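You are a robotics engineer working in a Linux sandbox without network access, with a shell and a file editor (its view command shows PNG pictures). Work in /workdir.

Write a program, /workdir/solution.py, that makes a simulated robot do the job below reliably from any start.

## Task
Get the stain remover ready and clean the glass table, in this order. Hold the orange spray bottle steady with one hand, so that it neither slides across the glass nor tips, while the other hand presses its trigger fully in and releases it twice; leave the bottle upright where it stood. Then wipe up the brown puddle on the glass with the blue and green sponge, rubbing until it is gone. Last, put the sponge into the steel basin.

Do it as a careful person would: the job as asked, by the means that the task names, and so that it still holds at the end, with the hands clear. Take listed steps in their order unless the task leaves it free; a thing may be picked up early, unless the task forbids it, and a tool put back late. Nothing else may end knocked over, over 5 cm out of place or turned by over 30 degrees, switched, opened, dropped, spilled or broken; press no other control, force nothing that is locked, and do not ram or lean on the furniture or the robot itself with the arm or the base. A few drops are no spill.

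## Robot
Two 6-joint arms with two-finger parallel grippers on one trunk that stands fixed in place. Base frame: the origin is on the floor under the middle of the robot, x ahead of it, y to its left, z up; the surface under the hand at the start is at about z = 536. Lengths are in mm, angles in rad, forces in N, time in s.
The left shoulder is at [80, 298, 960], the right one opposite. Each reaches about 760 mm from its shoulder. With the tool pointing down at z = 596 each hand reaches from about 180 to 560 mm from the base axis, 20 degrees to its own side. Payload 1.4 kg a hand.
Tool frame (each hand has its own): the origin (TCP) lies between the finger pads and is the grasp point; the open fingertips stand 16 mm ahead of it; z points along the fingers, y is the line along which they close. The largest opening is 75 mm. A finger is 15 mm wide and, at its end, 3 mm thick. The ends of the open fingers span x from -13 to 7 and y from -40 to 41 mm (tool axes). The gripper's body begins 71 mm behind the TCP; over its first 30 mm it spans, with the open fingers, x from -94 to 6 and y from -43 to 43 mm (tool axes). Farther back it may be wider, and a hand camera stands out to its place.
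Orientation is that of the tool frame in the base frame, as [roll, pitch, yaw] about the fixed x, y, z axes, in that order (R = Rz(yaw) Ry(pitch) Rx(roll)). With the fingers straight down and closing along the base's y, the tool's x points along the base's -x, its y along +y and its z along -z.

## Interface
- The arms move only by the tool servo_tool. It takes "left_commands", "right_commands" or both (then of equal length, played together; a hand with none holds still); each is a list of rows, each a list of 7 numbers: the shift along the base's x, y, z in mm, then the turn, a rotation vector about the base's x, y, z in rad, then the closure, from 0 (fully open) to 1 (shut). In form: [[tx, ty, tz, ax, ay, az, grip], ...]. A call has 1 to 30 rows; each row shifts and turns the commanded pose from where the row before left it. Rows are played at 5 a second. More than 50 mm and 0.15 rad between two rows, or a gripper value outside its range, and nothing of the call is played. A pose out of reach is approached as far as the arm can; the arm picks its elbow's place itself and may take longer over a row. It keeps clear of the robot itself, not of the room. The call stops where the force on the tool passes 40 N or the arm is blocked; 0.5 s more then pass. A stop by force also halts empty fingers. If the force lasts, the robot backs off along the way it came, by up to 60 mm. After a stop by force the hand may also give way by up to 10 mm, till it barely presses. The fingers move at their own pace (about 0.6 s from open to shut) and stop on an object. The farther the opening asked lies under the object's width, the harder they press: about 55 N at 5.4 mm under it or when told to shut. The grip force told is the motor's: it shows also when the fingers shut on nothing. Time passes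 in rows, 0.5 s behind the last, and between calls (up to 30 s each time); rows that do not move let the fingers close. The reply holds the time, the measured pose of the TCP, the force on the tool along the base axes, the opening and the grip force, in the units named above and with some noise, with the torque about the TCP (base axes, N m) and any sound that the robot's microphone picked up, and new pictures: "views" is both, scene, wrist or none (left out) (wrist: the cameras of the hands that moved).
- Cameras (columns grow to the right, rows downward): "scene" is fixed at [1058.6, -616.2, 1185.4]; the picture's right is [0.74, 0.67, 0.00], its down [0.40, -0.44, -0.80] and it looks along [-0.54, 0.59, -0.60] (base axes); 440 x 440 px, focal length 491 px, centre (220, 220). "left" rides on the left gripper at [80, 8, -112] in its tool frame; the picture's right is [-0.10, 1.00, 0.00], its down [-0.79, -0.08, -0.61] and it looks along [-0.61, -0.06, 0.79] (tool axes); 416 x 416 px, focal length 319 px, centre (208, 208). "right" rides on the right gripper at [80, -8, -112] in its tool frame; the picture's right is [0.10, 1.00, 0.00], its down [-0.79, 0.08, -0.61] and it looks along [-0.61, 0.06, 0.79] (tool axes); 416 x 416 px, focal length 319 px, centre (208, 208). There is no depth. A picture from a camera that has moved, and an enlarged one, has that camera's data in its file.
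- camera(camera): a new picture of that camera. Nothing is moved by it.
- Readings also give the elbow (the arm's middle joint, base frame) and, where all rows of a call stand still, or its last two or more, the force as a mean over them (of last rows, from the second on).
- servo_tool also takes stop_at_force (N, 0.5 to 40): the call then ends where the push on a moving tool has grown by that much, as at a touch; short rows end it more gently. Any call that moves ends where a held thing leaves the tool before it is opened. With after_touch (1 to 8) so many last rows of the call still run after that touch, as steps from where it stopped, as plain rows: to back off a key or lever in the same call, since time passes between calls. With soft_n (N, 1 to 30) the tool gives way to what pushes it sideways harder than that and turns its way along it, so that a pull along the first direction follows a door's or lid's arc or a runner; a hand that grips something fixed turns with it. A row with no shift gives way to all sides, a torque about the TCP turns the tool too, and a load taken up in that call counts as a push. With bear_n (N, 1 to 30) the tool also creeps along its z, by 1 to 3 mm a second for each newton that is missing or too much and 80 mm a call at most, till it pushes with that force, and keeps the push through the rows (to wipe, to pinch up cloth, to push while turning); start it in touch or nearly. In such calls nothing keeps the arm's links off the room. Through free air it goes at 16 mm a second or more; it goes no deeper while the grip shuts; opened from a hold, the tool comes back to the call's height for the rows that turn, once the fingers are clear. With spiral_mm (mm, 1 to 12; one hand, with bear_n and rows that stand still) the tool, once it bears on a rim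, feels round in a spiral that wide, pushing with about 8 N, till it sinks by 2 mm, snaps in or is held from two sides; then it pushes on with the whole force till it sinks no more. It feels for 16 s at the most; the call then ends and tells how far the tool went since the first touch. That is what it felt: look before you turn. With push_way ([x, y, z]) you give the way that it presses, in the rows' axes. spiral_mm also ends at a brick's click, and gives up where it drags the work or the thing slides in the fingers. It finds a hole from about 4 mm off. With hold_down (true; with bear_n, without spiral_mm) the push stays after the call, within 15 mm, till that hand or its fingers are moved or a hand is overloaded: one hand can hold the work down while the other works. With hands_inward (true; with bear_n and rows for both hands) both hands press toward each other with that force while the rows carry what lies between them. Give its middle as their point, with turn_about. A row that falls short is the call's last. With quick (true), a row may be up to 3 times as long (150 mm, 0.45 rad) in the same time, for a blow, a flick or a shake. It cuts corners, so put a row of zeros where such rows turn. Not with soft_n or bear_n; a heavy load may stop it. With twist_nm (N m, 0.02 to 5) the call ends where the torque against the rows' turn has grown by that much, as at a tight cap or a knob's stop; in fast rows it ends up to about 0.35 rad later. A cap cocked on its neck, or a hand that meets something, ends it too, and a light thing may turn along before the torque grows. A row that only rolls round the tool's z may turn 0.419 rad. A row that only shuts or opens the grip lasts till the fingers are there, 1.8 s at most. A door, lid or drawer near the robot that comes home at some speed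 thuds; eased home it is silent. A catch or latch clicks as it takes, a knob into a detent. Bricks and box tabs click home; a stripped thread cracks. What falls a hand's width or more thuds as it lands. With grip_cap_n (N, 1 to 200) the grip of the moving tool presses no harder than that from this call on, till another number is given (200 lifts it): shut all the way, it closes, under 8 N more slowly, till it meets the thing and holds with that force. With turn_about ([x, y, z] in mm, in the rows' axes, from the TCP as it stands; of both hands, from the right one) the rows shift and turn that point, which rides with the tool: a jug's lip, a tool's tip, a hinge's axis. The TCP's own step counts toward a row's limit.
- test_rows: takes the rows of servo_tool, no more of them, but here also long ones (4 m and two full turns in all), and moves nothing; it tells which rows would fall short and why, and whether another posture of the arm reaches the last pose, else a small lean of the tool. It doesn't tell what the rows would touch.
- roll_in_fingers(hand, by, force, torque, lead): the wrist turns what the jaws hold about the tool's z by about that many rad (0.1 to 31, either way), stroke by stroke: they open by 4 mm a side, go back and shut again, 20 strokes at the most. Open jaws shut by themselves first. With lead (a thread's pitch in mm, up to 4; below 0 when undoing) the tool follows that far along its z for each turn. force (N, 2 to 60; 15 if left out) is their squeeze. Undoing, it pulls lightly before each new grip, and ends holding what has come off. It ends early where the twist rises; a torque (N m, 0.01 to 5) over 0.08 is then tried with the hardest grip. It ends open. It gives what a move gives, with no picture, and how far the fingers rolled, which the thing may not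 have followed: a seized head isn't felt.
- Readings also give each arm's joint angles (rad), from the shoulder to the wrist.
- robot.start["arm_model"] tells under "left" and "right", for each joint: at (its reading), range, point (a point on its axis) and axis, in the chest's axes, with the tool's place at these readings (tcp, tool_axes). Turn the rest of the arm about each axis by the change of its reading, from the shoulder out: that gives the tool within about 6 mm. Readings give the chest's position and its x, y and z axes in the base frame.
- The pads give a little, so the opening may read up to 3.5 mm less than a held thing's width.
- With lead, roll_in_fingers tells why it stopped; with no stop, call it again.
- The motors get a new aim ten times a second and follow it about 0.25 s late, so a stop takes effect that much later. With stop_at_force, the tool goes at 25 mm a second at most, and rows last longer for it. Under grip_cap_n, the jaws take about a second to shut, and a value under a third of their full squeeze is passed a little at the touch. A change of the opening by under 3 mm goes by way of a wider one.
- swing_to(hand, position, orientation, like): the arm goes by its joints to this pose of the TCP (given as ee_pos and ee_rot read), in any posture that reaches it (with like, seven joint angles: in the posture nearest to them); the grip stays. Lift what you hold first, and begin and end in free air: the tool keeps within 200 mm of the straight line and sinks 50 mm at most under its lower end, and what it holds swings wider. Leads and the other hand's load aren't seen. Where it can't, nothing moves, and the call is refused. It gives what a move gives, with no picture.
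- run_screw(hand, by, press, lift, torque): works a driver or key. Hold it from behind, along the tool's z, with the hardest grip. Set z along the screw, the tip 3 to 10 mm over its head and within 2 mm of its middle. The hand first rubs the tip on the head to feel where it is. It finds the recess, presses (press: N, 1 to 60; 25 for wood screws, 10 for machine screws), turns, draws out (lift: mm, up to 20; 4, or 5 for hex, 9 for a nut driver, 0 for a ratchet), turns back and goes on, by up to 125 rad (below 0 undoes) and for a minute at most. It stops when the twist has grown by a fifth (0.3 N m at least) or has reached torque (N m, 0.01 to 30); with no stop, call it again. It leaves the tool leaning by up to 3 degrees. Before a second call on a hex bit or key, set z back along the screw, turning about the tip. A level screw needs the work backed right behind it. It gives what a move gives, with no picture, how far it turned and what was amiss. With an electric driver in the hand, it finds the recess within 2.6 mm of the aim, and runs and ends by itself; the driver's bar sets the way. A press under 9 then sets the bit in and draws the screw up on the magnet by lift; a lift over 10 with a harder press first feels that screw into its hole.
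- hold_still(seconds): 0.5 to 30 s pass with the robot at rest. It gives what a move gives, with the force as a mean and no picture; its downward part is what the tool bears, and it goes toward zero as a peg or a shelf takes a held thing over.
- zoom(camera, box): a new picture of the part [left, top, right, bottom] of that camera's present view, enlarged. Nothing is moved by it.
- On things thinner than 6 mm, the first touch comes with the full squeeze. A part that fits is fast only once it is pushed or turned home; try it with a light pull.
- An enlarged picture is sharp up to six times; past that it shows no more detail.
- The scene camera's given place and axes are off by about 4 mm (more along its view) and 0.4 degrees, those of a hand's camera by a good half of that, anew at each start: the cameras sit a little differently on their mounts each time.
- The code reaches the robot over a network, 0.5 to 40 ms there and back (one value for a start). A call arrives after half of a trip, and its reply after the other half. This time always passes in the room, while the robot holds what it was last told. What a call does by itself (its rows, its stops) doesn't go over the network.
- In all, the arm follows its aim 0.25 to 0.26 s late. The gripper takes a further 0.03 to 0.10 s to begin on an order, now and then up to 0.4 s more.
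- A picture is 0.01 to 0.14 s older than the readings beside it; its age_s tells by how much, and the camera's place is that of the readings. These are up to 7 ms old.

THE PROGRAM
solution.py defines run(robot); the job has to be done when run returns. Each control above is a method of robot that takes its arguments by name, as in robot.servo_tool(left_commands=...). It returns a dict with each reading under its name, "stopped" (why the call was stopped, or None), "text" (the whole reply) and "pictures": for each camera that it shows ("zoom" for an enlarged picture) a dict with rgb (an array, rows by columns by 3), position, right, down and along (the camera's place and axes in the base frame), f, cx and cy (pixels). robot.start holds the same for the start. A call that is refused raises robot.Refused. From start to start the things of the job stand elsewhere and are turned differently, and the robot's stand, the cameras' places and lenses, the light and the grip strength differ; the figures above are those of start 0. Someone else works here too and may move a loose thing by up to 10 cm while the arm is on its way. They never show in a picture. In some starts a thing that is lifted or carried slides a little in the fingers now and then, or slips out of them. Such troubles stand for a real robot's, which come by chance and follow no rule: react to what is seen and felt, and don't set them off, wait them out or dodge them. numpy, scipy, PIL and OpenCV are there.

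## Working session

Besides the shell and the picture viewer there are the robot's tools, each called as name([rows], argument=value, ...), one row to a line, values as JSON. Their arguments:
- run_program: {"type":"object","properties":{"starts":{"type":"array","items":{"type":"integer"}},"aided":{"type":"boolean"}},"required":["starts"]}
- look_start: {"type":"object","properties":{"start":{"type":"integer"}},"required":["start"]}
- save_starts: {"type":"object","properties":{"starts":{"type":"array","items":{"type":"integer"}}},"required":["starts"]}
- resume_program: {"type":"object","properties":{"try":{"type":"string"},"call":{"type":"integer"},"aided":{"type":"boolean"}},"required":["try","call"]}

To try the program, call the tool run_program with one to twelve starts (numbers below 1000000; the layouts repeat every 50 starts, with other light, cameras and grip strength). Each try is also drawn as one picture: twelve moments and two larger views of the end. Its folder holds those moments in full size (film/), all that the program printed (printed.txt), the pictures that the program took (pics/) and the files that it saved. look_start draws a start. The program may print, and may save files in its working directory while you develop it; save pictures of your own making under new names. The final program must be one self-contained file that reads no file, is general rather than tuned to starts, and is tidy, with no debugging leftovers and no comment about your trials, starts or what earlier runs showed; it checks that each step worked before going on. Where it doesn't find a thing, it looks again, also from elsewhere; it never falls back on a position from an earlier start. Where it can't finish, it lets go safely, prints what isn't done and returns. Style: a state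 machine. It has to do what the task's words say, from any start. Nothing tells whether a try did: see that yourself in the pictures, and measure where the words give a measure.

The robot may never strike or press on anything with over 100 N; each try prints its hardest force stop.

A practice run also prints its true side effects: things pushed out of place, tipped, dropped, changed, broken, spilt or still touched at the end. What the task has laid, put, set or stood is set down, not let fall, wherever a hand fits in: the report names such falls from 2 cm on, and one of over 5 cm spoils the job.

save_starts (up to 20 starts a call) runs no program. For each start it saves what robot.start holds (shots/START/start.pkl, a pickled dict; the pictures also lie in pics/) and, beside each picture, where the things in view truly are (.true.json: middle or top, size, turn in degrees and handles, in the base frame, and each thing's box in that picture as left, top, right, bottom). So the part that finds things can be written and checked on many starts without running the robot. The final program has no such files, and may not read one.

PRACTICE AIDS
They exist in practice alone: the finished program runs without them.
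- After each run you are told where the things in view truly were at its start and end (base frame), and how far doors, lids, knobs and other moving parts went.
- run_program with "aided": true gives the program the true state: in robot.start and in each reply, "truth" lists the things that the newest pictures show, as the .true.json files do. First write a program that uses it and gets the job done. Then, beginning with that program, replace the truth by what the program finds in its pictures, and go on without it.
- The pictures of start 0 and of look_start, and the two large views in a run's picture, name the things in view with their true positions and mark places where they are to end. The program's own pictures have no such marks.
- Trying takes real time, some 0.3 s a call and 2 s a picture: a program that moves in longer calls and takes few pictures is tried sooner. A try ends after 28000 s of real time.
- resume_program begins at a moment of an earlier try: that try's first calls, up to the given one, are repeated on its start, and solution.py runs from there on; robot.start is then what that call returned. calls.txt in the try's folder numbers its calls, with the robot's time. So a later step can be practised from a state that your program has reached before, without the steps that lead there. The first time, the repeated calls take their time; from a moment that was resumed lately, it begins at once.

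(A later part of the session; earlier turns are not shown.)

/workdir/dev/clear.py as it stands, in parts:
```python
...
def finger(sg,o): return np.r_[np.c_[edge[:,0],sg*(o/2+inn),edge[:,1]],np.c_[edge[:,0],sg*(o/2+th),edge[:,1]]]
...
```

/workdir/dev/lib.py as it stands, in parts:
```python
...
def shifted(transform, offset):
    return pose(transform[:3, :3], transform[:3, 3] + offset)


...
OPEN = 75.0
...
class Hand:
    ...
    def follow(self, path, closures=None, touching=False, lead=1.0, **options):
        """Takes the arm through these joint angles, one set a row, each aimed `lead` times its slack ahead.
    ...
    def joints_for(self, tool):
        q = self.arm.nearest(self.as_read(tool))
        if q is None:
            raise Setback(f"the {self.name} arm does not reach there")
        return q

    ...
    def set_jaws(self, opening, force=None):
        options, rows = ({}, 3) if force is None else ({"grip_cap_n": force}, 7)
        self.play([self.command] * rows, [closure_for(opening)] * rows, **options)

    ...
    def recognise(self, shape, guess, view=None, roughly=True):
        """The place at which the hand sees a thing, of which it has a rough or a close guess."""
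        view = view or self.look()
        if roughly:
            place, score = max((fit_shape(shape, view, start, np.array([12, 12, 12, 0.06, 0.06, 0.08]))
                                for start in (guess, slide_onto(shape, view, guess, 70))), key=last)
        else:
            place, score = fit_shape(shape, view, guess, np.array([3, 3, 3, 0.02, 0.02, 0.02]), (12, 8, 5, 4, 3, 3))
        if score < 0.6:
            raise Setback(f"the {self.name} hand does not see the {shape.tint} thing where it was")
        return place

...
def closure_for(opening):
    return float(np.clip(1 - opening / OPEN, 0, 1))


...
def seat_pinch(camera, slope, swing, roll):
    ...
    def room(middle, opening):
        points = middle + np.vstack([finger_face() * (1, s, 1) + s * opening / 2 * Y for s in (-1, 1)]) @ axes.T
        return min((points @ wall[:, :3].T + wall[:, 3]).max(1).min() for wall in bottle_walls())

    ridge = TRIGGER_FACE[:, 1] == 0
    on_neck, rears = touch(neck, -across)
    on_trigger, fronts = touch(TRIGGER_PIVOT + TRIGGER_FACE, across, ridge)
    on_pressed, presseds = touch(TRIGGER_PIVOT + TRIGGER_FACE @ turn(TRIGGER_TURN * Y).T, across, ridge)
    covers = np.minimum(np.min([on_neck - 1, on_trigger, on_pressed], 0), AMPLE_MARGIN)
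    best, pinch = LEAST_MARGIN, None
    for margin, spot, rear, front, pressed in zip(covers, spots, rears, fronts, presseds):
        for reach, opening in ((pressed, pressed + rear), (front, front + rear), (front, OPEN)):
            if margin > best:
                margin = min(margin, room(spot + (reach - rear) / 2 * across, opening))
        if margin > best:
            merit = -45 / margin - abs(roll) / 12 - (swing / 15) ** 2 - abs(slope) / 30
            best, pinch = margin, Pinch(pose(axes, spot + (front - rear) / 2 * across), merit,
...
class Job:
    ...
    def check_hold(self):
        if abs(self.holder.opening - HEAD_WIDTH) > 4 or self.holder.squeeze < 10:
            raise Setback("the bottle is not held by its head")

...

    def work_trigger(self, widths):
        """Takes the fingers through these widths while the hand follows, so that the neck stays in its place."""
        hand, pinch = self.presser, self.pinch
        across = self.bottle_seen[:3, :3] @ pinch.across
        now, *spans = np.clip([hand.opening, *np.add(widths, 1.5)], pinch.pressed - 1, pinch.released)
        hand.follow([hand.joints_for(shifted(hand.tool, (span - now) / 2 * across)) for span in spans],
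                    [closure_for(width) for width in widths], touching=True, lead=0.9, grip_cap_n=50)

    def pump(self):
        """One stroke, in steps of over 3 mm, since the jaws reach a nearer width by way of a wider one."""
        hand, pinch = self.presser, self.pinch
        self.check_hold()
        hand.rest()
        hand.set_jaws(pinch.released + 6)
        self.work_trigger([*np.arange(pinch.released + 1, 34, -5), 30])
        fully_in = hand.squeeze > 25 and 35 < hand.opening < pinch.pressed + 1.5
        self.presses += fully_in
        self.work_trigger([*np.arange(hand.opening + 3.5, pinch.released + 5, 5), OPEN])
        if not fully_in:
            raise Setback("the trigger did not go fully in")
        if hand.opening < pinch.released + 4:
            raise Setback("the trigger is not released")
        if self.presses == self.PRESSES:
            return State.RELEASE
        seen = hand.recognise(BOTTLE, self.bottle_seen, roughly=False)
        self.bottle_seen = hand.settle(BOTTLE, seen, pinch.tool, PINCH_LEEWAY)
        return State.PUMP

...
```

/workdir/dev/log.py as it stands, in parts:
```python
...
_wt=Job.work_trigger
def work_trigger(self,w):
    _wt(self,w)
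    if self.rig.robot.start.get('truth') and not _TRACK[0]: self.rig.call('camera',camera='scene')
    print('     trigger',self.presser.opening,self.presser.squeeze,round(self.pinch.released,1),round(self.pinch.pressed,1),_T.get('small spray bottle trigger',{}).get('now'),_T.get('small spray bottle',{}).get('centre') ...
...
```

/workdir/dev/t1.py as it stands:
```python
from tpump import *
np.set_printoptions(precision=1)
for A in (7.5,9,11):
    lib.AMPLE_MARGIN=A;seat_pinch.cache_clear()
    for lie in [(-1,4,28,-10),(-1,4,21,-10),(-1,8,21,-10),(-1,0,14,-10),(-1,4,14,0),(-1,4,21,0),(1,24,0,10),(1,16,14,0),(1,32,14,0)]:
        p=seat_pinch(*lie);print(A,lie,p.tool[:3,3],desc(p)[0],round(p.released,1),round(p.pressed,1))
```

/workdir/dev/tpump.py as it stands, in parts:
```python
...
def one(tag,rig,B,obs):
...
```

```bash
cd /workdir; python3 - <<'E'
p='src/70_job.py';s=open(p).read()
old=s[s.index("    def work_trigger("):s.index("        if not fully_in:")]
s=s.replace(old,'''    def work_trigger(self, widths, spans):
        """Takes the fingers through these widths, and the hand along as the spans over neck and trigger ask."""
        hand, pinch = self.presser, self.pinch
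        across = self.bottle_seen[:3, :3] @ pinch.across
        now, *spans = np.clip([hand.opening, *spans], pinch.pressed - 1, pinch.released)
        hand.follow([hand.joints_for(shifted(hand.tool, (span - now) / 2 * across)) for span in spans],
                    [closure_for(width) for width in widths], touching=True, lead=0.9, grip_cap_n=45)

    def pump(self):
        """One stroke, in steps of over 3 mm, since the jaws reach a nearer width by way of a wider one.

        On the way back the hand sets out first, or the trigger's spring would push the bottle after the finger.
        """
        hand, pinch = self.presser, self.pinch
        self.check_hold()
        hand.set_jaws(pinch.released + 6)
        widths = np.append(np.arange(pinch.released + 1, 34, -5), 30)
        self.work_trigger(widths, widths + 1.5)
        fully_in = hand.squeeze > 25 and 35 < hand.opening < pinch.pressed + 1.5
        self.presses += fully_in
        widths = np.append(np.arange(hand.opening + 3.5, pinch.released + 5, 5), OPEN)
        self.work_trigger([30, 30, *widths], [pinch.pressed + 1, pinch.pressed + 1, *widths + 4.5])
''')
open(p,'w').write(s)
p='src/60_grasps.py';s=open(p).read()
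s=s.replace("[on_neck - 1, on_trigger, on_pressed]","[on_neck - 1, on_trigger, 0.8 * on_pressed]")
open(p,'w').write(s)
p='dev/log.py';s=open(p).read()
s=s.replace("def work_trigger(self,w):\n    _wt(self,w)","def work_trigger(self,*w):\n    _wt(self,*w)")
open(p,'w').write(s)
E
grep -B6 "Setback" runs/031_start24/log.txt | cut -c1-220; cd dev; cat ../src/[0-9]* > lib.py; python3 t1.py | head -9; python3 tsee.py 031_start24:$(grep -B3 Setback ../runs/031_start24/log.txt | grep see | grep -v Setb| tail -1 | sed 's/.*\[\([0-9]*\)\] see.*/\1/')
```

```text
[17] t=38 take_hold
     home right [ 17.9   0.  216. ] z [-0.17, -0.0, -0.98]  room0.45 gap27
     [20] see right orange [0.74, 0.73] c0.57 d[-0.3 -0.4  1.4] r[1.  0.5 0.5] rel[ 30.7  -0.5 268.4] sh[-6.1 17.7 -0. ] tw[ 2.1 -5.5 -2.5]
     [23] see right orange [0.61] c0.46 d[-0.5 -0.1  0.5] r[-0.3  0.1  0. ] rel[ 24.    0.7 254. ] sh[-6.1 17.7 -0. ] tw[ 2.1 -5.5 -2.5]
     [27] see right orange [0.57] c0.44 d[0.1 0.6 1.5] r[ 0.1 -0.2  0.2] rel[ 18.5  -0.6 214.6] sh[-6.1 17.7 -0. ] tw[ 2.1 -5.5 -2.5]
    bottle [ 450.8 -115.9] err[ 0.5 10.3] -1d basin [ 658. -260.] err[-1. 10.] 0d sponge [541.2 159.5] err[1.2 8.5] 0d B[449.0, -118.0, 648.0] -81.0 0 holder right 75.0 0.1
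Setback while taking hold of the bottle: the right hand does not see the orange thing where it was
7.5 (-1, 4, 28, -10) [  8.2  -4.2 141.4] (-1,  4, 28,-10) m 7.5 58.9 47.7
7.5 (-1, 4, 21, -10) [ 11.4   0.1 147.4] (-1,  4, 21,-10) m 7.5 61.1 49.3
7.5 (-1, 8, 21, -10) [ 12.2   2.  148. ] (-1,  8, 21,-10) m 7.0 61.2 49.4
7.5 (-1, 0, 14, -10) [ 12.4   3.1 149. ] (-1,  0, 14,-10) m 6.4 61.8 48.9
7.5 (-1, 4, 14, 0) [ 16.6   4.1 153.6] (-1,  4, 14, -0) m 6.8 63.1 52.9
7.5 (-1, 4, 21, 0) [ 16.5   2.2 151.6] (-1,  4, 21, -0) m 5.7 62.1 52.3
7.5 (1, 24, 0, 10) [ 15.7   0.7 166.3] (+1, 24, -0, 10) m 7.5 64.5 53.8
7.5 (1, 16, 14, 0) [ 14.7  -1.7 161.6] (+1, 16, 14, -0) m 7.5 62.1 52.9
7.5 (1, 32, 14, 0) [ 15.   -0.3 159.1] (+1, 32, 14,  0) m 7.5 62.1 51.4
```

View /workdir/a.png

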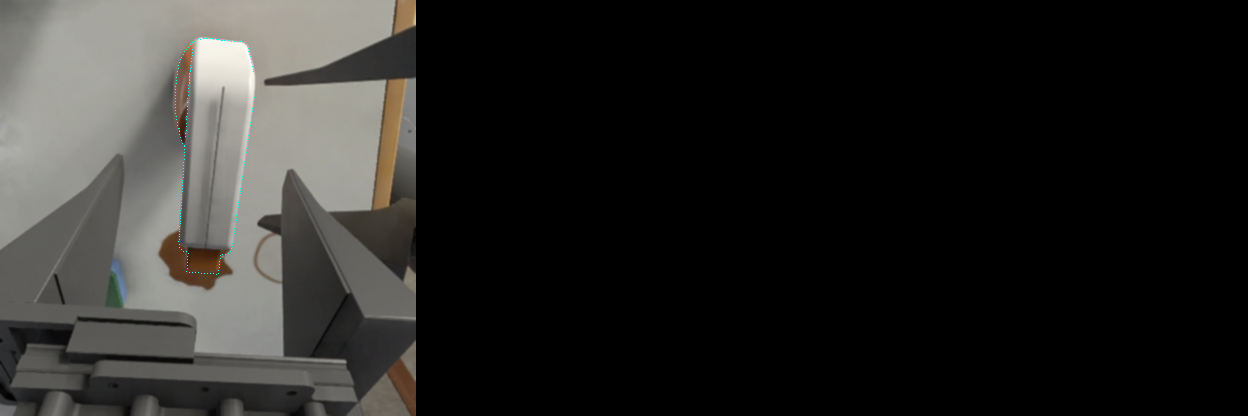

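```bash
cd /workdir; python3 - <<'E'
p='src/50_motion.py';s=open(p).read()
s=s.replace("        if score < 0.6:\n","        if score < (0.6 if roughly else 0.45):\n")
open(p,'w').write(s)
E
./build.sh src/[0-9]* dev/log.py; cd dev; cat ../src/[0-9]* > lib.py
```

```text
(no output)
```

run_program(starts=[0,5,6,10,11,13,15,16], aided=true)

```text
start 0: the program ran to its end; ended at 208 s after 161 calls; force stops 0; side effects: none; picture: runs/033_start0/film.png
truly, at the start (base frame, mm): small spray bottle middle [575.0, 165.0, 648.0], turned -177.0 degrees; small spray bottle trigger middle [605.0, 167.0, 716.0], turned to -0.0 degrees (shut 0.0, open 20.0); sponge middle [509.0, 298.0, 552.0]; steel basin middle [723.0, -215.0, 575.0], turned 119.0 degrees
truly, at the end (base frame, mm): small spray bottle middle [573.0, 172.0, 648.0], turned 179.0 degrees; small spray bottle trigger middle [603.0, 172.0, 716.0], turned to -0.0 degrees (shut 0.0, open 20.0); sponge middle [712.0, -209.0, 556.0]; steel basin middle [723.0, -215.0, 575.0], turned 119.0 degrees
truly, parts that move: small spray bottle trigger turns from 0 (shut) to 20 (open) degrees: -0 at the start, -0 to 20 on the way, -0 at the end
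The job is done.

start 5: the program ran to its end; ended at 217 s after 151 calls; force stops 0; side effects: none; picture: runs/033_start5/film.png
truly, at the start (base frame, mm): small spray bottle middle [508.0, -33.0, 648.0], turned -51.0 degrees; small spray bottle trigger middle [489.0, -9.0, 716.0], turned to -0.0 degrees (shut 0.0, open 20.0); sponge middle [537.0, 186.0, 552.0]; steel basin middle [678.0, -243.0, 575.0], turned 69.0 degrees
truly, at the end (base frame, mm): small spray bottle middle [512.0, -36.0, 648.0], turned -51.0 degrees; small spray bottle trigger middle [493.0, -12.0, 716.0], turned to -0.0 degrees (shut 0.0, open 20.0); sponge middle [666.0, -229.0, 556.0]; steel basin middle [678.0, -243.0, 575.0], turned 69.0 degrees
truly, parts that move: small spray bottle trigger turns from 0 (shut) to 20 (open) degrees: -0 at the start, -0 to 20 on the way, -0 at the end
The job is done.

start 6: the program ran to its end; ended at 202 s after 145 calls; force stops 0; side effects: none; picture: runs/033_start6/film.png
truly, at the start (base frame, mm): small spray bottle middle [565.0, -3.0, 648.0], turned 93.0 degrees; small spray bottle trigger middle [566.0, -33.0, 716.0], turned to -0.0 degrees (shut 0.0, open 20.0); sponge middle [568.0, 272.0, 552.0]; steel basin middle [740.0, -244.0, 575.0], turned -120.0 degrees
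truly, at the end (base frame, mm): small spray bottle middle [564.0, -1.0, 648.0], turned 93.0 degrees; small spray bottle trigger middle [566.0, -32.0, 716.0], turned to -0.0 degrees (shut 0.0, open 20.0); sponge middle [726.0, -244.0, 556.0]; steel basin middle [740.0, -244.0, 575.0], turned -120.0 degrees
truly, parts that move: small spray bottle trigger turns from 0 (shut) to 20 (open) degrees: -0 at the start, -0 to 20 on the way, -0 at the end
The job is done.

start 10: the program ran to its end; ended at 222 s after 160 calls; force stops 0; side effects: none; picture: runs/033_start10/film.png
truly, at the start (base frame, mm): small spray bottle middle [459.0, 33.0, 648.0], turned -138.0 degrees; small spray bottle trigger middle [482.0, 53.0, 716.0], turned to -0.0 degrees (shut 0.0, open 20.0); sponge middle [560.0, 197.0, 552.0]; steel basin middle [619.0, -243.0, 575.0], turned 119.0 degrees
truly, at the end (base frame, mm): small spray bottle middle [462.0, 30.0, 648.0], turned -138.0 degrees; small spray bottle trigger middle [485.0, 51.0, 716.0], turned to -0.0 degrees (shut 0.0, open 20.0); sponge middle [601.0, -235.0, 556.0]; steel basin middle [619.0, -243.0, 575.0], turned 119.0 degrees
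truly, parts that move: small spray bottle trigger turns from 0 (shut) to 20 (open) degrees: -0 at the start, -0 to 20 on the way, -0 at the end
The job is done.

start 11: the program ran to its end; ended at 273 s after 175 calls; force stops 0; side effects: none; picture: runs/033_start11/film.png
truly, at the start (base frame, mm): small spray bottle middle [489.0, 36.0, 648.0], turned -26.0 degrees; small spray bottle trigger middle [462.0, 49.0, 716.0], turned to -0.0 degrees (shut 0.0, open 20.0); sponge middle [404.0, 296.0, 552.0]; steel basin middle [525.0, -327.0, 575.0], turned -136.0 degrees
truly, at the end (base frame, mm): small spray bottle middle [493.0, 30.0, 648.0], turned -23.0 degrees; small spray bottle trigger middle [465.0, 42.0, 716.0], turned to -0.0 degrees (shut 0.0, open 20.0); sponge middle [517.0, -314.0, 556.0]; steel basin middle [525.0, -327.0, 575.0], turned -136.0 degrees
truly, parts that move: small spray bottle trigger turns from 0 (shut) to 20 (open) degrees: -0 at the start, -0 to 20 on the way, -0 at the end
The job is done.

start 13: the program ran to its end; ended at 224 s after 161 calls; force stops 0; side effects: none; picture: runs/033_start13/film.png
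truly, at the start (base frame, mm): small spray bottle middle [525.0, -83.0, 648.0], turned -33.0 degrees; small spray bottle trigger middle [499.0, -66.0, 716.0], turned to -0.0 degrees (shut 0.0, open 20.0); sponge middle [530.0, 329.0, 552.0]; steel basin middle [675.0, -295.0, 575.0], turned 59.0 degrees
truly, at the end (base frame, mm): small spray bottle middle [527.0, -85.0, 648.0], turned -35.0 degrees; small spray bottle trigger middle [501.0, -67.0, 716.0], turned to -0.0 degrees (shut 0.0, open 20.0); sponge middle [684.0, -288.0, 556.0]; steel basin middle [675.0, -295.0, 575.0], turned 59.0 degrees
truly, parts that move: small spray bottle trigger turns from 0 (shut) to 20 (open) degrees: -0 at the start, -0 to 20 on the way, -0 at the end
The job is done.

start 15: the program ran to its end; ended at 211 s after 137 calls; force stops 0; side effects: none; picture: runs/033_start15/film.png
truly, at the start (base frame, mm): small spray bottle middle [364.0, -34.0, 648.0], turned 53.0 degrees; small spray bottle trigger middle [346.0, -58.0, 716.0], turned to -0.0 degrees (shut 0.0, open 20.0); sponge middle [369.0, 293.0, 552.0]; steel basin middle [517.0, -347.0, 575.0], turned -26.0 degrees
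truly, at the end (base frame, mm): small spray bottle middle [367.0, -32.0, 648.0], turned 54.0 degrees; small spray bottle trigger middle [349.0, -57.0, 716.0], turned to -0.0 degrees (shut 0.0, open 20.0); sponge middle [511.0, -331.0, 556.0]; steel basin middle [517.0, -347.0, 575.0], turned -26.0 degrees
truly, parts that move: small spray bottle trigger turns from 0 (shut) to 20 (open) degrees: -0 at the start, -0 to 20 on the way, -0 at the end
The job is done.

start 16: the program ran to its end; ended at 226 s after 147 calls; force stops 0; side effects: none; picture: runs/033_start16/film.png
truly, at the start (base frame, mm): small spray bottle middle [593.0, 28.0, 648.0], turned 96.0 degrees; small spray bottle trigger middle [596.0, -3.0, 716.0], turned to -0.0 degrees (shut 0.0, open 20.0); sponge middle [348.0, 298.0, 552.0]; steel basin middle [628.0, -245.0, 575.0], turned 61.0 degrees
truly, at the end (base frame, mm): small spray bottle middle [593.0, 26.0, 648.0], turned 96.0 degrees; small spray bottle trigger middle [596.0, -5.0, 716.0], turned to -0.0 degrees (shut 0.0, open 20.0); sponge middle [611.0, -236.0, 556.0]; steel basin middle [628.0, -245.0, 575.0], turned 61.0 degrees
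truly, parts that move: small spray bottle trigger turns from 0 (shut) to 20 (open) degrees: -0 at the start, -0 to 20 on the way, -0 at the end
The job is done.
```

```bash
cd /workdir; for s in 0 11; do echo == $s; grep -vE "see |fit |rim " runs/033_start$s/log.txt | cut -c1-200; done; for s in 5 6 10 13 15 16; do echo == $s; grep -E "trigger |! |wipe plan|stains|set down|lookout|held" runs/033_start$s/log.txt | cut -c1-150; done
```

```text
== 0
[0] t=0 survey
    bottle [571.2 159.4] err[ 4.5 -5.1] -0d basin [ 728. -218.] err[ 5. -3.] 0d sponge [515.5 290.7] err[ 6.5 -7.3] 0d B[575.0, 165.0, 648.0] -177.0 0
[11] t=4 aim
[17] t=22 take_hold
     home right [-18.9   0.  208.1] z [0.98, 0.0, -0.17]  room0.32 gap25
     miss [ 1.2 -0.2  1.5] [-0.5  0.4 -0. ]
    bottle [571.2 159.4] err[ 4.5 -5.1] -0d basin [ 728. -218.] err[ 5. -3.] 0d sponge [515.5 290.7] err[ 6.5 -7.3] 0d B[575.0, 165.0, 648.0] -177.0 0 holder right 23.5 54.9
[30] t=37 reach_trigger
     home left [ 14.2   5.4 158.6] z [0.11, -0.91, -0.41] (+1, 24, -7, -0) m 6.2 room0.25 gap25
     miss [-0.2  0.9  1.4] [-0.9 -0.7  0.1]
    B[575.0, 165.0, 648.0] -177.0 0
[51] t=51 pump
     trigger 48.9 41.2 62.4 49.8 20.0 [576.0, 166.0, 648.0]
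     trigger 75.1 0.1 62.4 49.8 -0.0 [574.0, 167.0, 648.0]
    B[574.0, 167.0, 648.0] -176.0 0
[60] t=58 pump
     trigger 48.2 40.8 62.4 49.8 20.0 [574.0, 168.0, 648.0]
     trigger 74.8 0.0 62.4 49.8 -0.0 [573.0, 170.0, 649.0]
    B[573.0, 170.0, 649.0] -176.0 0
[65] t=63 release
    bottle [571.2 159.4] err[  6.5 -11. ] -1d basin [ 728. -218.] err[ 5. -3.] 0d sponge [515.5 290.7] err[ 6.5 -7.3] 0d B[573.0, 171.0, 648.0] -176.0 0
[76] t=82 find_puddle
    stains 6512 [416.8 148.9 536. ]
[78] t=82 pick
     home left [-4.8  0.  22. ] z [0.17, 0.0, -0.98]  room0.60 gap509
     miss [-0.   2.   0.6] [-0.   0.7 -0. ]
    left 38.2 8.3 shift[ 5.5 -6.9 -2. ] twist[ 1.1 -0.4  0.8]
[95] t=102 wipe
     wipe plan 1628 covered 1.0 rows 88
    B[573.0, 172.0, 648.0] 179.0 0 left 38.3 8.7 shift[ 5.5 -6.9 -2. ] twist[ 1.1 -0.4  0.8]
[108] t=133 hand_over
     held sponge: believed [475.5  39.8 597.3] true [473.0, 51.0, 595.0]
     set down at [475.  40. 552.] tip 0 gap 167
    bottle [569.3 165.1] err[ 4.6 -7.1] 4d basin [ 728. -218.] err[ 5. -3.] 0d sponge [479.5  45.3] err[ 7.5 -4.7] 0d
[120] t=159 inspect
     lookout for 586 points
    stains 0 
[126] t=165 pick
     home right [ 9.   0.  22.4] z [0.5, 0.0, -0.87]  room0.29 gap267
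     miss [1.4 0.4 1.6] [-0.1  0.4  0.1]
    right 38.4 7.8 shift[ 8.3 -7.5 -3.6] twist[-0.8 -3.2  1.5]
[142] t=184 stow
     held sponge: believed [ 704.8 -220.5  686.4] true [697.0, -210.0, 691.0]
     set down at [ 708.1 -220.4  575.9] tip 30 gap 13
    bottle [569.1 166.5] err[ 4.4 -5.7] -0d basin [ 728. -220.] err[ 5. -5.] 0d sponge [ 716.1 -219.5] err[  4.1 -10.5] 1d
[156] t=206 verify
    bottle [569.1 166.5] err[ 4.3 -5.7] -0d basin [ 728. -218.] err[ 5. -3.] 0d sponge [ 716.1 -219.5] err[  4.1 -10.5] 1d B[573.0, 172.0, 648.0] 179.0 0
The job is done.
== 11
[0] t=0 survey
     lookout for 80 points
    bottle [501.5  55.7] err[ 5.  23.3] -2d basin [ 516. -324.] err[-9.  3.] 0d sponge [396.9 307. ] err[-7.1 11. ] 0d B[489.0, 36.0, 648.0] -26.0 0
[17] t=13 aim
[20] t=36 aim
[28] t=54 take_hold
     home right [  7.5   0.  214. ] z [-0.5, -0.0, -0.87]  room0.34 gap40
     miss [ 0.8 -0.8 -1.2] [-0.2 -0.3  0. ]
    bottle [487.3  28.7] err[-10.2  -3.6] -1d basin [ 516. -324.] err[-9.  3.] 0d sponge [396.9 307. ] err[-7.1 11. ] 0d B[490.0, 36.0, 648.0] -26.0 0 holder right 23.6 48.2
[39] t=68 reach_trigger
     home left [ 14.7   1.7 161.6] z [-0.23, 0.93, -0.28] (+1, 16, 14, -0) m 7.5 room0.17 gap29
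     miss [ 0.4 -0.6 -0.3] [ 0.2 -0.2 -0. ]
    B[490.0, 36.0, 648.0] -26.0 0
[53] t=77 pump
     trigger 49.1 38.9 62.1 52.9 20.0 [489.0, 36.0, 649.0]
     trigger 74.9 0.0 62.1 52.9 -0.0 [492.0, 33.0, 648.0]
    B[492.0, 33.0, 648.0] -27.0 0
[64] t=86 pump
     trigger 49.9 38.4 62.1 52.9 20.0 [491.0, 33.0, 648.0]
     trigger 75.1 0.1 62.1 52.9 -0.0 [494.0, 31.0, 649.0]
    B[494.0, 31.0, 649.0] -28.0 0
[69] t=92 release
    bottle [487.3  28.7] err[-14.1   2.5] 0d basin [ 516. -324.] err[-9.  3.] 0d sponge [396.9 307. ] err[-7.1 11. ] 0d B[494.0, 30.0, 648.0] -27.0 0
[80] t=109 find_puddle
     lookout for 3661 points
    stains 6172 [362.5 129.2 536. ]
[87] t=116 pick
     home left [ 4.  0. 21.] z [0.0, 0.0, -1.0]  room0.77 gap496
     miss [-1.2  0.3 -0.8] [-0.   0.3 -0.1]
    left 38.4 8.9 shift[-8.1 13.5 -4. ] twist[-1.6 -0.   2.9]
[101] t=135 wipe
     wipe plan 1543 covered 1.0 rows 104
    B[493.0, 30.0, 648.0] -23.0 0 left 38.4 9.0 shift[-8.1 13.5 -4. ] twist[-1.6 -0.   2.9]
[115] t=173 hand_over
     held sponge: believed [349.7  -8.9 597.6] true [360.0, -14.0, 593.0]
     set down at [350. -10. 552.] tip 0 gap 141
    bottle [487.3  28.7] err[-13.3   2. ] -4d basin [ 516. -324.] err[-9.  3.] 0d sponge [354.   -6.5] err[-7.   8.5] -0d
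[129] t=209 inspect
     lookout for 507 points
     lookout for 46 points
    stains 0 
[140] t=224 pick
     home right [ 4.  0. 21.] z [0.0, 0.0, -1.0]  room0.34 gap280
     miss [-1.2  1.9 -1.1] [ 0.4 -0.1 -0.2]
    right 38.5 8.7 shift[-1.7 -5.6 -8.1] twist[-4.   3.6 -0.7]
[156] t=250 stow
     held sponge: believed [ 511.8 -323.1  677.8] true [514.0, -315.0, 675.0]
     set down at [ 511.9 -323.8  566.4] tip 15 gap 35
    bottle [494.7  36.9] err[-5.9 10.2] -0d basin [ 518. -324.] err[-7.  3.] 0d sponge [ 516. -324.] err[ -1. -10.] -3d
[169] t=270 verify
    bottle [494.7  36.9] err[-5.9 10.2] -0d basin [ 518. -324.] err[-7.  3.] 0d sponge [ 516. -324.] err[ -1. -10.] -3d B[493.0, 30.0, 648.0] -23.0 0
The job is done.
== 5
     trigger 47.9 44.3 61.1 49.3 20.0 [509.0, -33.0, 649.0]
     trigger 74.8 0.0 61.1 49.3 -0.0 [511.0, -35.0, 648.0]
     trigger 46.9 44.0 61.1 49.3 20.0 [510.0, -34.0, 648.0]
     trigger 74.9 0.1 61.1 49.3 -0.0 [512.0, -36.0, 648.0]
    stains 6816 [414.3 164.3 536. ]
     wipe plan 1704 covered 1.0 rows 96
     held sponge: believed [425.4  64.2 597.2] true [424.0, 60.0, 595.0]
     set down at [425.  65. 552.] tip 0 gap 193
    stains 0 
     held sponge: believed [ 665.3 -234.9  678.4] true [658.0, -231.0, 677.0]
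     set down at [ 665.9 -235.7  566.4] tip 15 gap 22
== 6
     trigger 50.2 39.4 62.4 52.3 20.0 [564.0, -3.0, 648.0]
     trigger 74.5 0.1 62.4 52.3 -0.0 [564.0, -2.0, 648.0]
     trigger 50.1 39.2 62.4 52.3 20.0 [564.0, -2.0, 649.0]
     trigger 75.2 0.0 62.4 52.3 -0.0 [564.0, -1.0, 649.0]
     lookout for 2449 points
    stains 6228 [412.  150.8 536. ]
     wipe plan 1557 covered 1.0 rows 88
     held sponge: believed [448.7  14.3 598.1] true [445.0, 20.0, 594.0]
     set down at [450.  15. 552.] tip 0 gap 182
     lookout for 815 points
    stains 0 
     held sponge: believed [ 717.1 -250.7  686.1] true [712.0, -246.0, 683.0]
     set down at [ 720.1 -247.6  575.9] tip 30 gap 13
== 10
     trigger 41.1 47.4 58.4 47.1 20.0 [460.0, 33.0, 649.0]
     trigger 75.0 0.1 58.4 47.1 -0.0 [461.0, 31.0, 649.0]
     trigger 45.0 41.4 58.4 47.1 20.0 [460.0, 32.0, 649.0]
     trigger 75.2 0.1 58.4 47.1 -0.0 [462.0, 30.0, 649.0]
     lookout for 4552 points
    stains 6548 [367.5 125.7 536. ]
   ! call 94 stopped in row 2 (left hand): the held thing left the tool; the commanded pose is now the measured one
     wipe plan 1637 covered 1.0 rows 88
     held sponge: believed [327.5  87.6 597.3] true [332.0, 87.0, 596.0]
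     set down at [325.  90. 552.] tip 0 gap 254
     lookout for 693 points
    stains 0 
     held sponge: believed [ 603.8 -243.2  675.5] true [598.0, -236.0, 677.0]
     set down at [ 605.9 -241.7  566.4] tip 15 gap 25
== 13
     trigger 46.1 48.8 58.9 47.7 20.0 [525.0, -83.0, 649.0]
     trigger 75.0 0.2 58.9 47.7 -0.0 [526.0, -84.0, 649.0]
     trigger 45.5 47.4 58.9 47.7 20.0 [526.0, -83.0, 649.0]
     trigger 74.9 0.0 58.9 47.7 -0.0 [527.0, -85.0, 648.0]
    stains 6852 [398.9  87.9 536. ]
   ! call 93 stopped in row 2 (left hand): the held thing left the tool; the commanded pose is now the measured one
   ! call 95 stopped in row 4 (left hand): the held thing left the tool; the commanded pose is now the measured one
     wipe plan 1713 covered 1.0 rows 88
   ! call 105 stopped in row 6 (left hand): the held thing left the tool; the commanded pose is now the measured one
     held sponge: believed [403.5 -12.3 597.6] true [418.0, -8.0, 593.0]
     set down at [400. -10. 552.] tip 0 gap 194
     lookout for 50 points
    stains 0 
     held sponge: believed [ 657.5 -289.3  687.6] true [669.0, -287.0, 686.0]
     set down at [ 660.  -288.2  577.9] tip 30 gap 21
== 15
     trigger 49.3 43.6 62.4 51.5 20.0 [365.0, -35.0, 649.0]
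     trigger 75.0 0.0 62.4 51.5 -0.0 [366.0, -32.0, 648.0]
     trigger 48.3 39.3 62.4 51.5 20.0 [366.0, -35.0, 649.0]
     trigger 74.7 0.0 62.4 51.5 -0.0 [367.0, -31.0, 648.0]
    stains 7296 [371.8 119.9 536. ]
     wipe plan 1824 covered 1.0 rows 96
     held sponge: believed [323.8  91.  597.9] true [325.0, 93.0, 594.0]
     set down at [325.  90. 552.] tip 0 gap 298
    stains 0 
     held sponge: believed [ 512.3 -349.   670.4] true [509.0, -333.0, 672.0]
     set down at [ 514.6 -347.9  558.9] tip 5 gap 31
== 16
     trigger 52.5 40.7 63.1 52.9 20.0 [592.0, 26.0, 649.0]
     trigger 74.9 0.1 63.1 52.9 -0.0 [592.0, 27.0, 648.0]
     trigger 51.0 41.4 63.1 52.9 20.0 [592.0, 25.0, 649.0]
     trigger 75.2 0.0 63.1 52.9 -0.0 [592.0, 27.0, 649.0]
     lookout for 21732 points
     lookout for 13278 points
    stains 6556 [356.7 121.8 536. ]
     wipe plan 1639 covered 1.0 rows 88
     held sponge: believed [399.  -34.7 597.6] true [420.0, -23.0, 589.0]
     set down at [400. -35. 552.] tip 0 gap 109
     lookout for 2605 points
    stains 0 
     held sponge: believed [ 600.6 -245.7  681.1] true [610.0, -236.0, 674.0]
     set down at [ 597.9 -245.6  566.4] tip 15 gap 28
```

View /workdir/runs/033_start10/film.png

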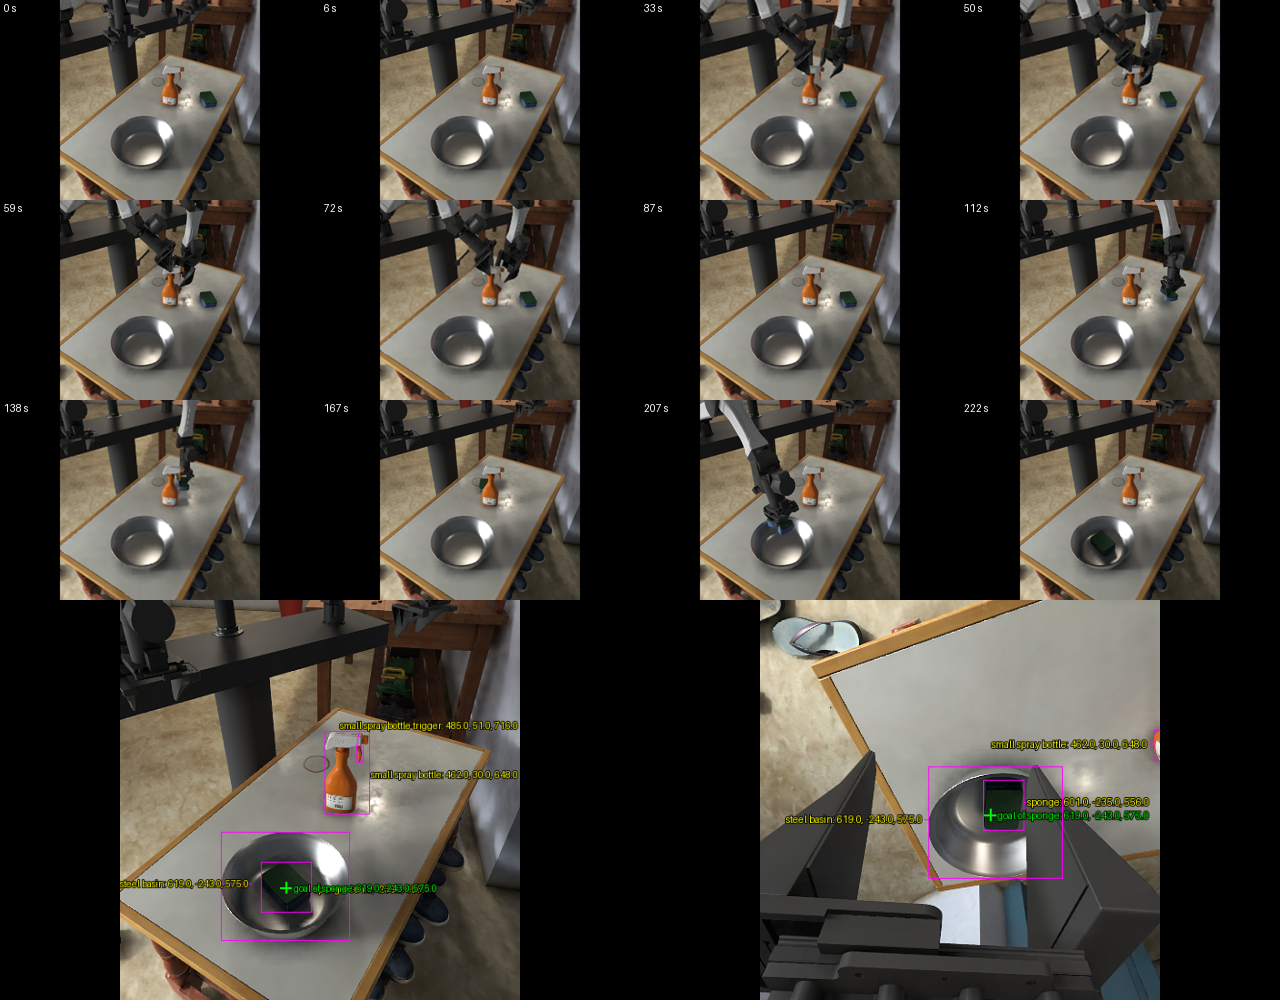

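```bash
cd /workdir; ls; wc -l src/*; cat build.sh; cat src/00* src/10* src/20*
```

```text
__pycache__
a.png
build.sh
dev
m0.png
m1.png
m2.png
pics
rect.py
runs
shots
solution.py
src
start0
summ.py
    7 src/00_head.py
  101 src/10_geometry.py
  198 src/20_arm.py
  350 src/30_vision.py
  131 src/40_finding.py
  290 src/50_motion.py
  176 src/60_grasps.py
  131 src/62_sponge.py
  150 src/65_scout.py
  331 src/70_job.py
 1865 total
#!/bin/bash
cd /workdir; cat "$@" > solution.py; python3 -m py_compile solution.py
"""Prime a spray bottle with two hands, wipe up a puddle with a sponge and put the sponge into a basin.

The scene camera finds the things. Each hand then homes in with its own camera by fitting the thing's outline,
which also tells how far the soft arm lies from where it reads. The job itself is the state machine `Job`.
Lengths are in mm, angles in rad and forces in N, in the robot's base frame unless told otherwise.
"""

import collections
import contextlib
import enum
import functools
import itertools
import operator
import re
from dataclasses import dataclass, replace

import cv2
import numpy as np
from scipy.optimize import least_squares
from scipy.spatial import ConvexHull
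from scipy.spatial.distance import cdist
from scipy.spatial.transform import Rotation

TABLE_Z = 536.0
X, Y, UP = np.eye(3)
last = operator.itemgetter(-1)


# --------------------------------------------------------------------------- geometry

def pose(rotation=None, position=(0, 0, 0)):
    """A 4 x 4 rigid transform."""
    result = np.eye(4)
    if rotation is not None:
        result[:3, :3] = rotation
    result[:3, 3] = position
    return result


def turn(vector):
    return Rotation.from_rotvec(np.asarray(vector, float)).as_matrix()


def turn_between(first, second):
    """The rotation vector that takes the first pose's axes to the second's."""
    return Rotation.from_matrix(second[:3, :3] @ first[:3, :3].T).as_rotvec()


def tool_axes(z, x):
    return np.column_stack([x, np.cross(z, x), z])


def apply(transform, points):
    return np.asarray(points, float) @ transform[:3, :3].T + transform[:3, 3]


def swung(transform, pivot, first, second, share=1.0):
    """The pose turned about the pivot by this share of the turn that takes the first direction to the second."""
    axis = np.cross(first, second)
    size = np.linalg.norm(axis) + 1e-12
    rotation = turn(share * np.arctan2(size, np.dot(first, second)) * axis / size)
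    return pose(rotation, pivot - rotation @ pivot) @ transform


def shifted(transform, offset):
    return pose(transform[:3, :3], transform[:3, 3] + offset)


def backed(tool, distance):
    """The tool pose drawn back along its fingers."""
    return shifted(tool, -distance * tool[:3, 2])


def raised(transform, height):
    return shifted(transform, height * UP)


def standing(x, y, yaw):
    return pose(turn(yaw * UP), (x, y, TABLE_Z))


def pointing_down(position, yaw=0.0):
    return pose(turn(yaw * UP) @ tool_axes(-UP, -X), position)


def levelled(place, pivot):
    """Where a thing stands on the table, if it shows at this place to a camera that leans about the pivot."""
    upright = swung(place, pivot, place[:3, 2], UP)
    return standing(*upright[:2, 3], heading(upright))


def heading(transform):
    return np.arctan2(transform[1, 0], transform[0, 0])


def between(first, second, share):
    return pose(turn(share * turn_between(first, second)) @ first[:3, :3],
                first[:3, 3] + share * (second[:3, 3] - first[:3, 3]))


def distance(first, second):
    return float(np.linalg.norm(first[:3, 3] - second[:3, 3]))


def angle(first, second):
    return float(np.linalg.norm(turn_between(first, second)))


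# --------------------------------------------------------------------------- arm model

JOINTS = [0, 1, 3, 4, 5, 6]
OPEN = 75.0


def hand_balls(opening, side):
    """Balls (x, y, z, radius) that cover a hand, in its tool frame; the first four are the fingertips."""
    finger = [(1, 2, 10, 7), (-4, 3, -4, 11), (-4, 6, -26, 12), (-26, 6, -28, 12),
              (-8, 14, -55, 17), (-42, 14, -56, 17), (-78, 14, -62, 17)]
    balls = [(x, s * (opening / 2 + y), z, r) for x, y, z, r in finger for s in (-1, 1)]
    balls += [(x, y, -82, 20) for x in (-12, -44, -76) for y in (-25, 25)]
    balls += [(-44, 0, -115, 32), (-82, 0, -104, 18), (-44, 0, -160, 35),
              (15, 0, -128, 10), (48, 4 * side, -127, 12), (85, 8 * side, -126, 19)]
    return np.array(balls, float)


class Arm:
    """Closed-form kinematics of one arm: base yaw, three pitch joints, wrist yaw and roll."""

    UPPER, FORE, FORE_BEND = 264.0, 252.2, np.arctan2(60, 245)
    SHOULDER, LINK, WRIST = 20.0, 74.0, np.array([-44.0, 0.0, -166.3])

    def __init__(self, start, name):
        model = start["arm_model"][name]
        self.side = 1 if name == "left" else -1
        self.low, self.high = np.array(model["range"])[JOINTS].T
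        self.root = np.array(start["chest position"]) + [*model["point"][0][:2], 0.0]

    def solve(self, tool):
        """The joint angles for a tool pose, and the room (rad) left to limits and full stretch."""
        x, z = tool[:3, 0], tool[:3, 2]
        wrist = apply(tool, self.WRIST) - self.root
        azimuth = np.arctan2(wrist[1], wrist[0])
        out = np.array([np.cos(azimuth), np.sin(azimuth), 0.0])
        pitch = np.arctan2(-z[2], z @ out)
        yaw = np.arcsin(np.clip(z[1] * out[0] - z[0] * out[1], -1, 1))
        reach = np.hypot(wrist[0], wrist[1]) - self.SHOULDER - self.LINK * np.cos(pitch)
        rise = wrist[2] + self.LINK * np.sin(pitch)
        span = np.hypot(reach, rise)
        a, b = self.UPPER, self.FORE
        shoulder = np.pi / 2 - np.arctan2(rise, reach) - np.arccos(
            np.clip((a * a + span * span - b * b) / (2 * a * span), -1, 1))
        elbow = self.FORE_BEND + np.arccos(np.clip((span * span - a * a - b * b) / (2 * a * b), -1, 1))
        under = -np.sin(pitch) * out - np.cos(pitch) * UP
        roll = np.arctan2(np.cross(under, x) @ z, under @ x)
        q = np.array([-self.side * azimuth, shoulder, elbow, pitch - shoulder - elbow + np.pi / 2,
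                      np.pi / 2 + self.side * yaw, -self.side * roll])
        room = min((q - self.low).min(), (self.high - q).min(), (a + b - span) / 100, 1.45 - abs(yaw))
        return q, room

    def nearest(self, tool):
        """The joint angles for a tool pose, which may lean a little at the edge of the reach; else None."""
        q, room = self.solve(tool)
        if room > 0.04:
            return q

        def misfit(trial):
            reached = self.tool(trial)
            return np.concatenate([reached[:3, 3] - tool[:3, 3], 40 * turn_between(reached, tool)])

        low, high = self.low + 0.04, self.high - 0.04
        low[2] = self.FORE_BEND + 0.16
        fit = least_squares(misfit, np.clip(q, low, high), bounds=(low, high))
        return fit.x if np.linalg.norm(fit.fun) < 10 else None

    def chain(self, q):
        """The tool pose, and the shoulder, elbow, forearm corner, wrist motors as points."""
        azimuth = -self.side * q[0]
        out = np.array([np.cos(azimuth), np.sin(azimuth), 0.0])
        left = np.array([-out[1], out[0], 0.0])

        def along(pitch):
            return np.cos(pitch) * out - np.sin(pitch) * UP

        fore = q[1] + q[2] - np.pi / 2
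        pitch, yaw, roll = fore + q[3], self.side * (q[4] - np.pi / 2), -self.side * q[5]
        shoulder = self.root + self.SHOULDER * out
        elbow = shoulder + self.UPPER * along(q[1] - np.pi / 2)
        bend = elbow + self.FORE * along(fore - self.FORE_BEND)
        wrist = bend + self.LINK * along(pitch)
        z, under = np.cos(yaw) * along(pitch) + np.sin(yaw) * left, along(pitch + np.pi / 2)
        axes = tool_axes(z, np.cos(roll) * under + np.sin(roll) * np.cross(z, under))
        corner = bend - 200 * along(fore)
        return pose(axes, wrist - axes @ self.WRIST), (shoulder, elbow, corner, bend, wrist - 40 * under)

    def tool(self, q):
        return self.chain(q)[0]

    def slack(self, q):
        """How far (rad) friction lets each joint trail its aim; at the shoulder that grows with the reach."""
        reach = np.linalg.norm((apply(self.tool(q), self.WRIST) - self.root)[:2])
        return np.array([3.0, 3.6 + 0.0225 * reach, 6.5, 3.3, 3.0, 5.0]) / 1000

    def inward(self, place):
        """The level direction from this place toward the shoulder."""
        way = (self.root - place[:3, 3]) * [1, 1, 0]
        return way / np.linalg.norm(way)

    def balls(self, q, opening=OPEN, load=None):
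        """Balls that cover the hand, what it holds (given in the tool frame) and the links."""
        tool, (shoulder, elbow, corner, bend, motor) = self.chain(q)
        hand = hand_balls(opening, self.side)
        if load is not None:
            hand = np.vstack([hand, load])
        links = [(*motor, 40), (*bend, 46), (*elbow, 52)]
        links += [(*(bend + s * (corner - bend)), 40) for s in (0.25, 0.5, 0.75, 1.0)]
        links += [(*(elbow + s * (shoulder - elbow)), 48) for s in (0.25, 0.5)]
        return np.vstack([placed(tool, hand), links])


def placed(transform, balls):
    return np.column_stack([apply(transform, balls[:, :3]), balls[:, 3]])


def gaps(balls, obstacles):
    """How far each obstacle ball is from the nearest of these balls."""
    return (cdist(balls[:, :3], obstacles[:, :3]) - balls[:, None, 3]).min(0) - obstacles[:, 3]


def clearances(balls, obstacles):
    """The room to each obstacle ball, and then to the table, its sides and the robot's chest and column."""
    centres, radii = balls[:, :3], balls[:, 3]
    table = centres[:, 2] - TABLE_Z
    sides = 560 - np.abs(centres[:, 1])
    chest = np.linalg.norm(np.maximum(np.abs(centres - (20, 0, 838)) - (150, 430, 38), 0), axis=1)
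    column = np.hypot(centres[:, 0], centres[:, 1]) - 85
    return np.concatenate([gaps(balls, obstacles), [(room - radii).min() for room in (table, sides, chest, column)]])


def unblocked(eye, points, balls):
    """Which points show from the eye past these balls."""
    rays, centres = points - eye, balls[:, :3] - eye
    outside = np.linalg.norm(centres, axis=1) > balls[:, 3] + 5
    shares = np.clip(rays @ centres.T / (rays ** 2).sum(1)[:, None], 0, 1)
    misses = np.linalg.norm(shares[..., None] * rays[:, None] - centres, axis=2)
    return ~((misses < balls[:, 3]) & outside).any(1)


def plan_routes(arm, begin, end, obstacles, opening, load, margin=25.0):
    """Routes from begin to end that keep clear of the obstacles, each as joint angles in small steps.

    An obstacle that is nearer than the margin to an end of the route may be that near close to this end.
    """
    def clearance(q):
        return clearances(arm.balls(q, opening, load), obstacles)

    def leg(first, second):
        steps = int(np.abs(second - first).max() / 0.04) + 1
        return [first + (second - first) * k / steps for k in range(1, steps + 1)]

    ends = [(arm.tool(q), clearance(q)) for q in (begin, end)]

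    def is_clear(q):
        tool = arm.tool(q)
        needed = np.min([room - 2 + 0.15 * distance(tool, at) for at, room in ends], axis=0)
        return (clearance(q) >= np.minimum(needed, margin)).all()

    def near(tool, height, inwards):
        for inward in inwards:
            q, room = arm.solve(shifted(tool, height * UP + inward * arm.inward(tool)))
            if room > 0.05:
                return [q]
        return []

    def over(*heights):
        return [q for (at, _), height in zip(ends, heights) if height for q in near(at, height, (0, 40, 80))]

    def grow(tree, target):
        """Extends the nearest branch toward the target as far as that is clear, and gives the branch."""
        branch = min(tree, key=lambda stops: np.linalg.norm(stops[-1] - target))
        steps = list(itertools.takewhile(is_clear, leg(branch[-1], target)))
        tree += [[*branch, q] for q in steps[::-4]]
        return [*branch, *steps[-1:]]

    def shortened(stops):
        """The fewest of these stops, without the first and the last, that keep the route clear."""
        reach = next(k for k in range(len(stops) - 1, 0, -1) if k == 1 or all(map(is_clear, leg(stops[0], stops[k]))))
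        return [] if reach == len(stops) - 1 else [stops[reach], *shortened(stops[reach:])]

    def detours():
        yield from (over(*heights) for heights in ((0, 0), (0, 60), (60, 0), (60, 60)))
        for inward, shares in itertools.product((50, -50, 100, -100, 150), ([0.5], [0.25, 0.75])):
            yield [q for s in shares for q in near(arm.tool(begin + s * (end - begin)), 0, [inward])]
        yield from (over(*heights) for heights in ((0, 130), (130, 0), (130, 130), (220, 220), (300, 300)))
        chance, trees = np.random.default_rng(0), ([[begin]], [[end]])
        for attempt in range(1500):
            target = begin + chance.uniform(-0.1, 1.1) * (end - begin) + chance.normal(0, 0.2 + attempt % 500 / 1200, 6)
            if arm.solve(arm.tool(target))[1] > 0.1 and (np.clip(target, arm.low, arm.high) == target).all():
                first = grow(trees[attempt % 2], target)
                second = grow(trees[1 - attempt % 2], first[-1])
                if np.allclose(first[-1], second[-1]):
                    yield shortened(second + first[-2::-1] if attempt % 2 else first + second[-2::-1])

    for stops in detours():
        path = [q for a, b in itertools.pairwise([begin, *stops, end]) for q in leg(a, b)]
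        if all(map(is_clear, [*stops, *path[::2], *path[1::2]])):
            yield path
```

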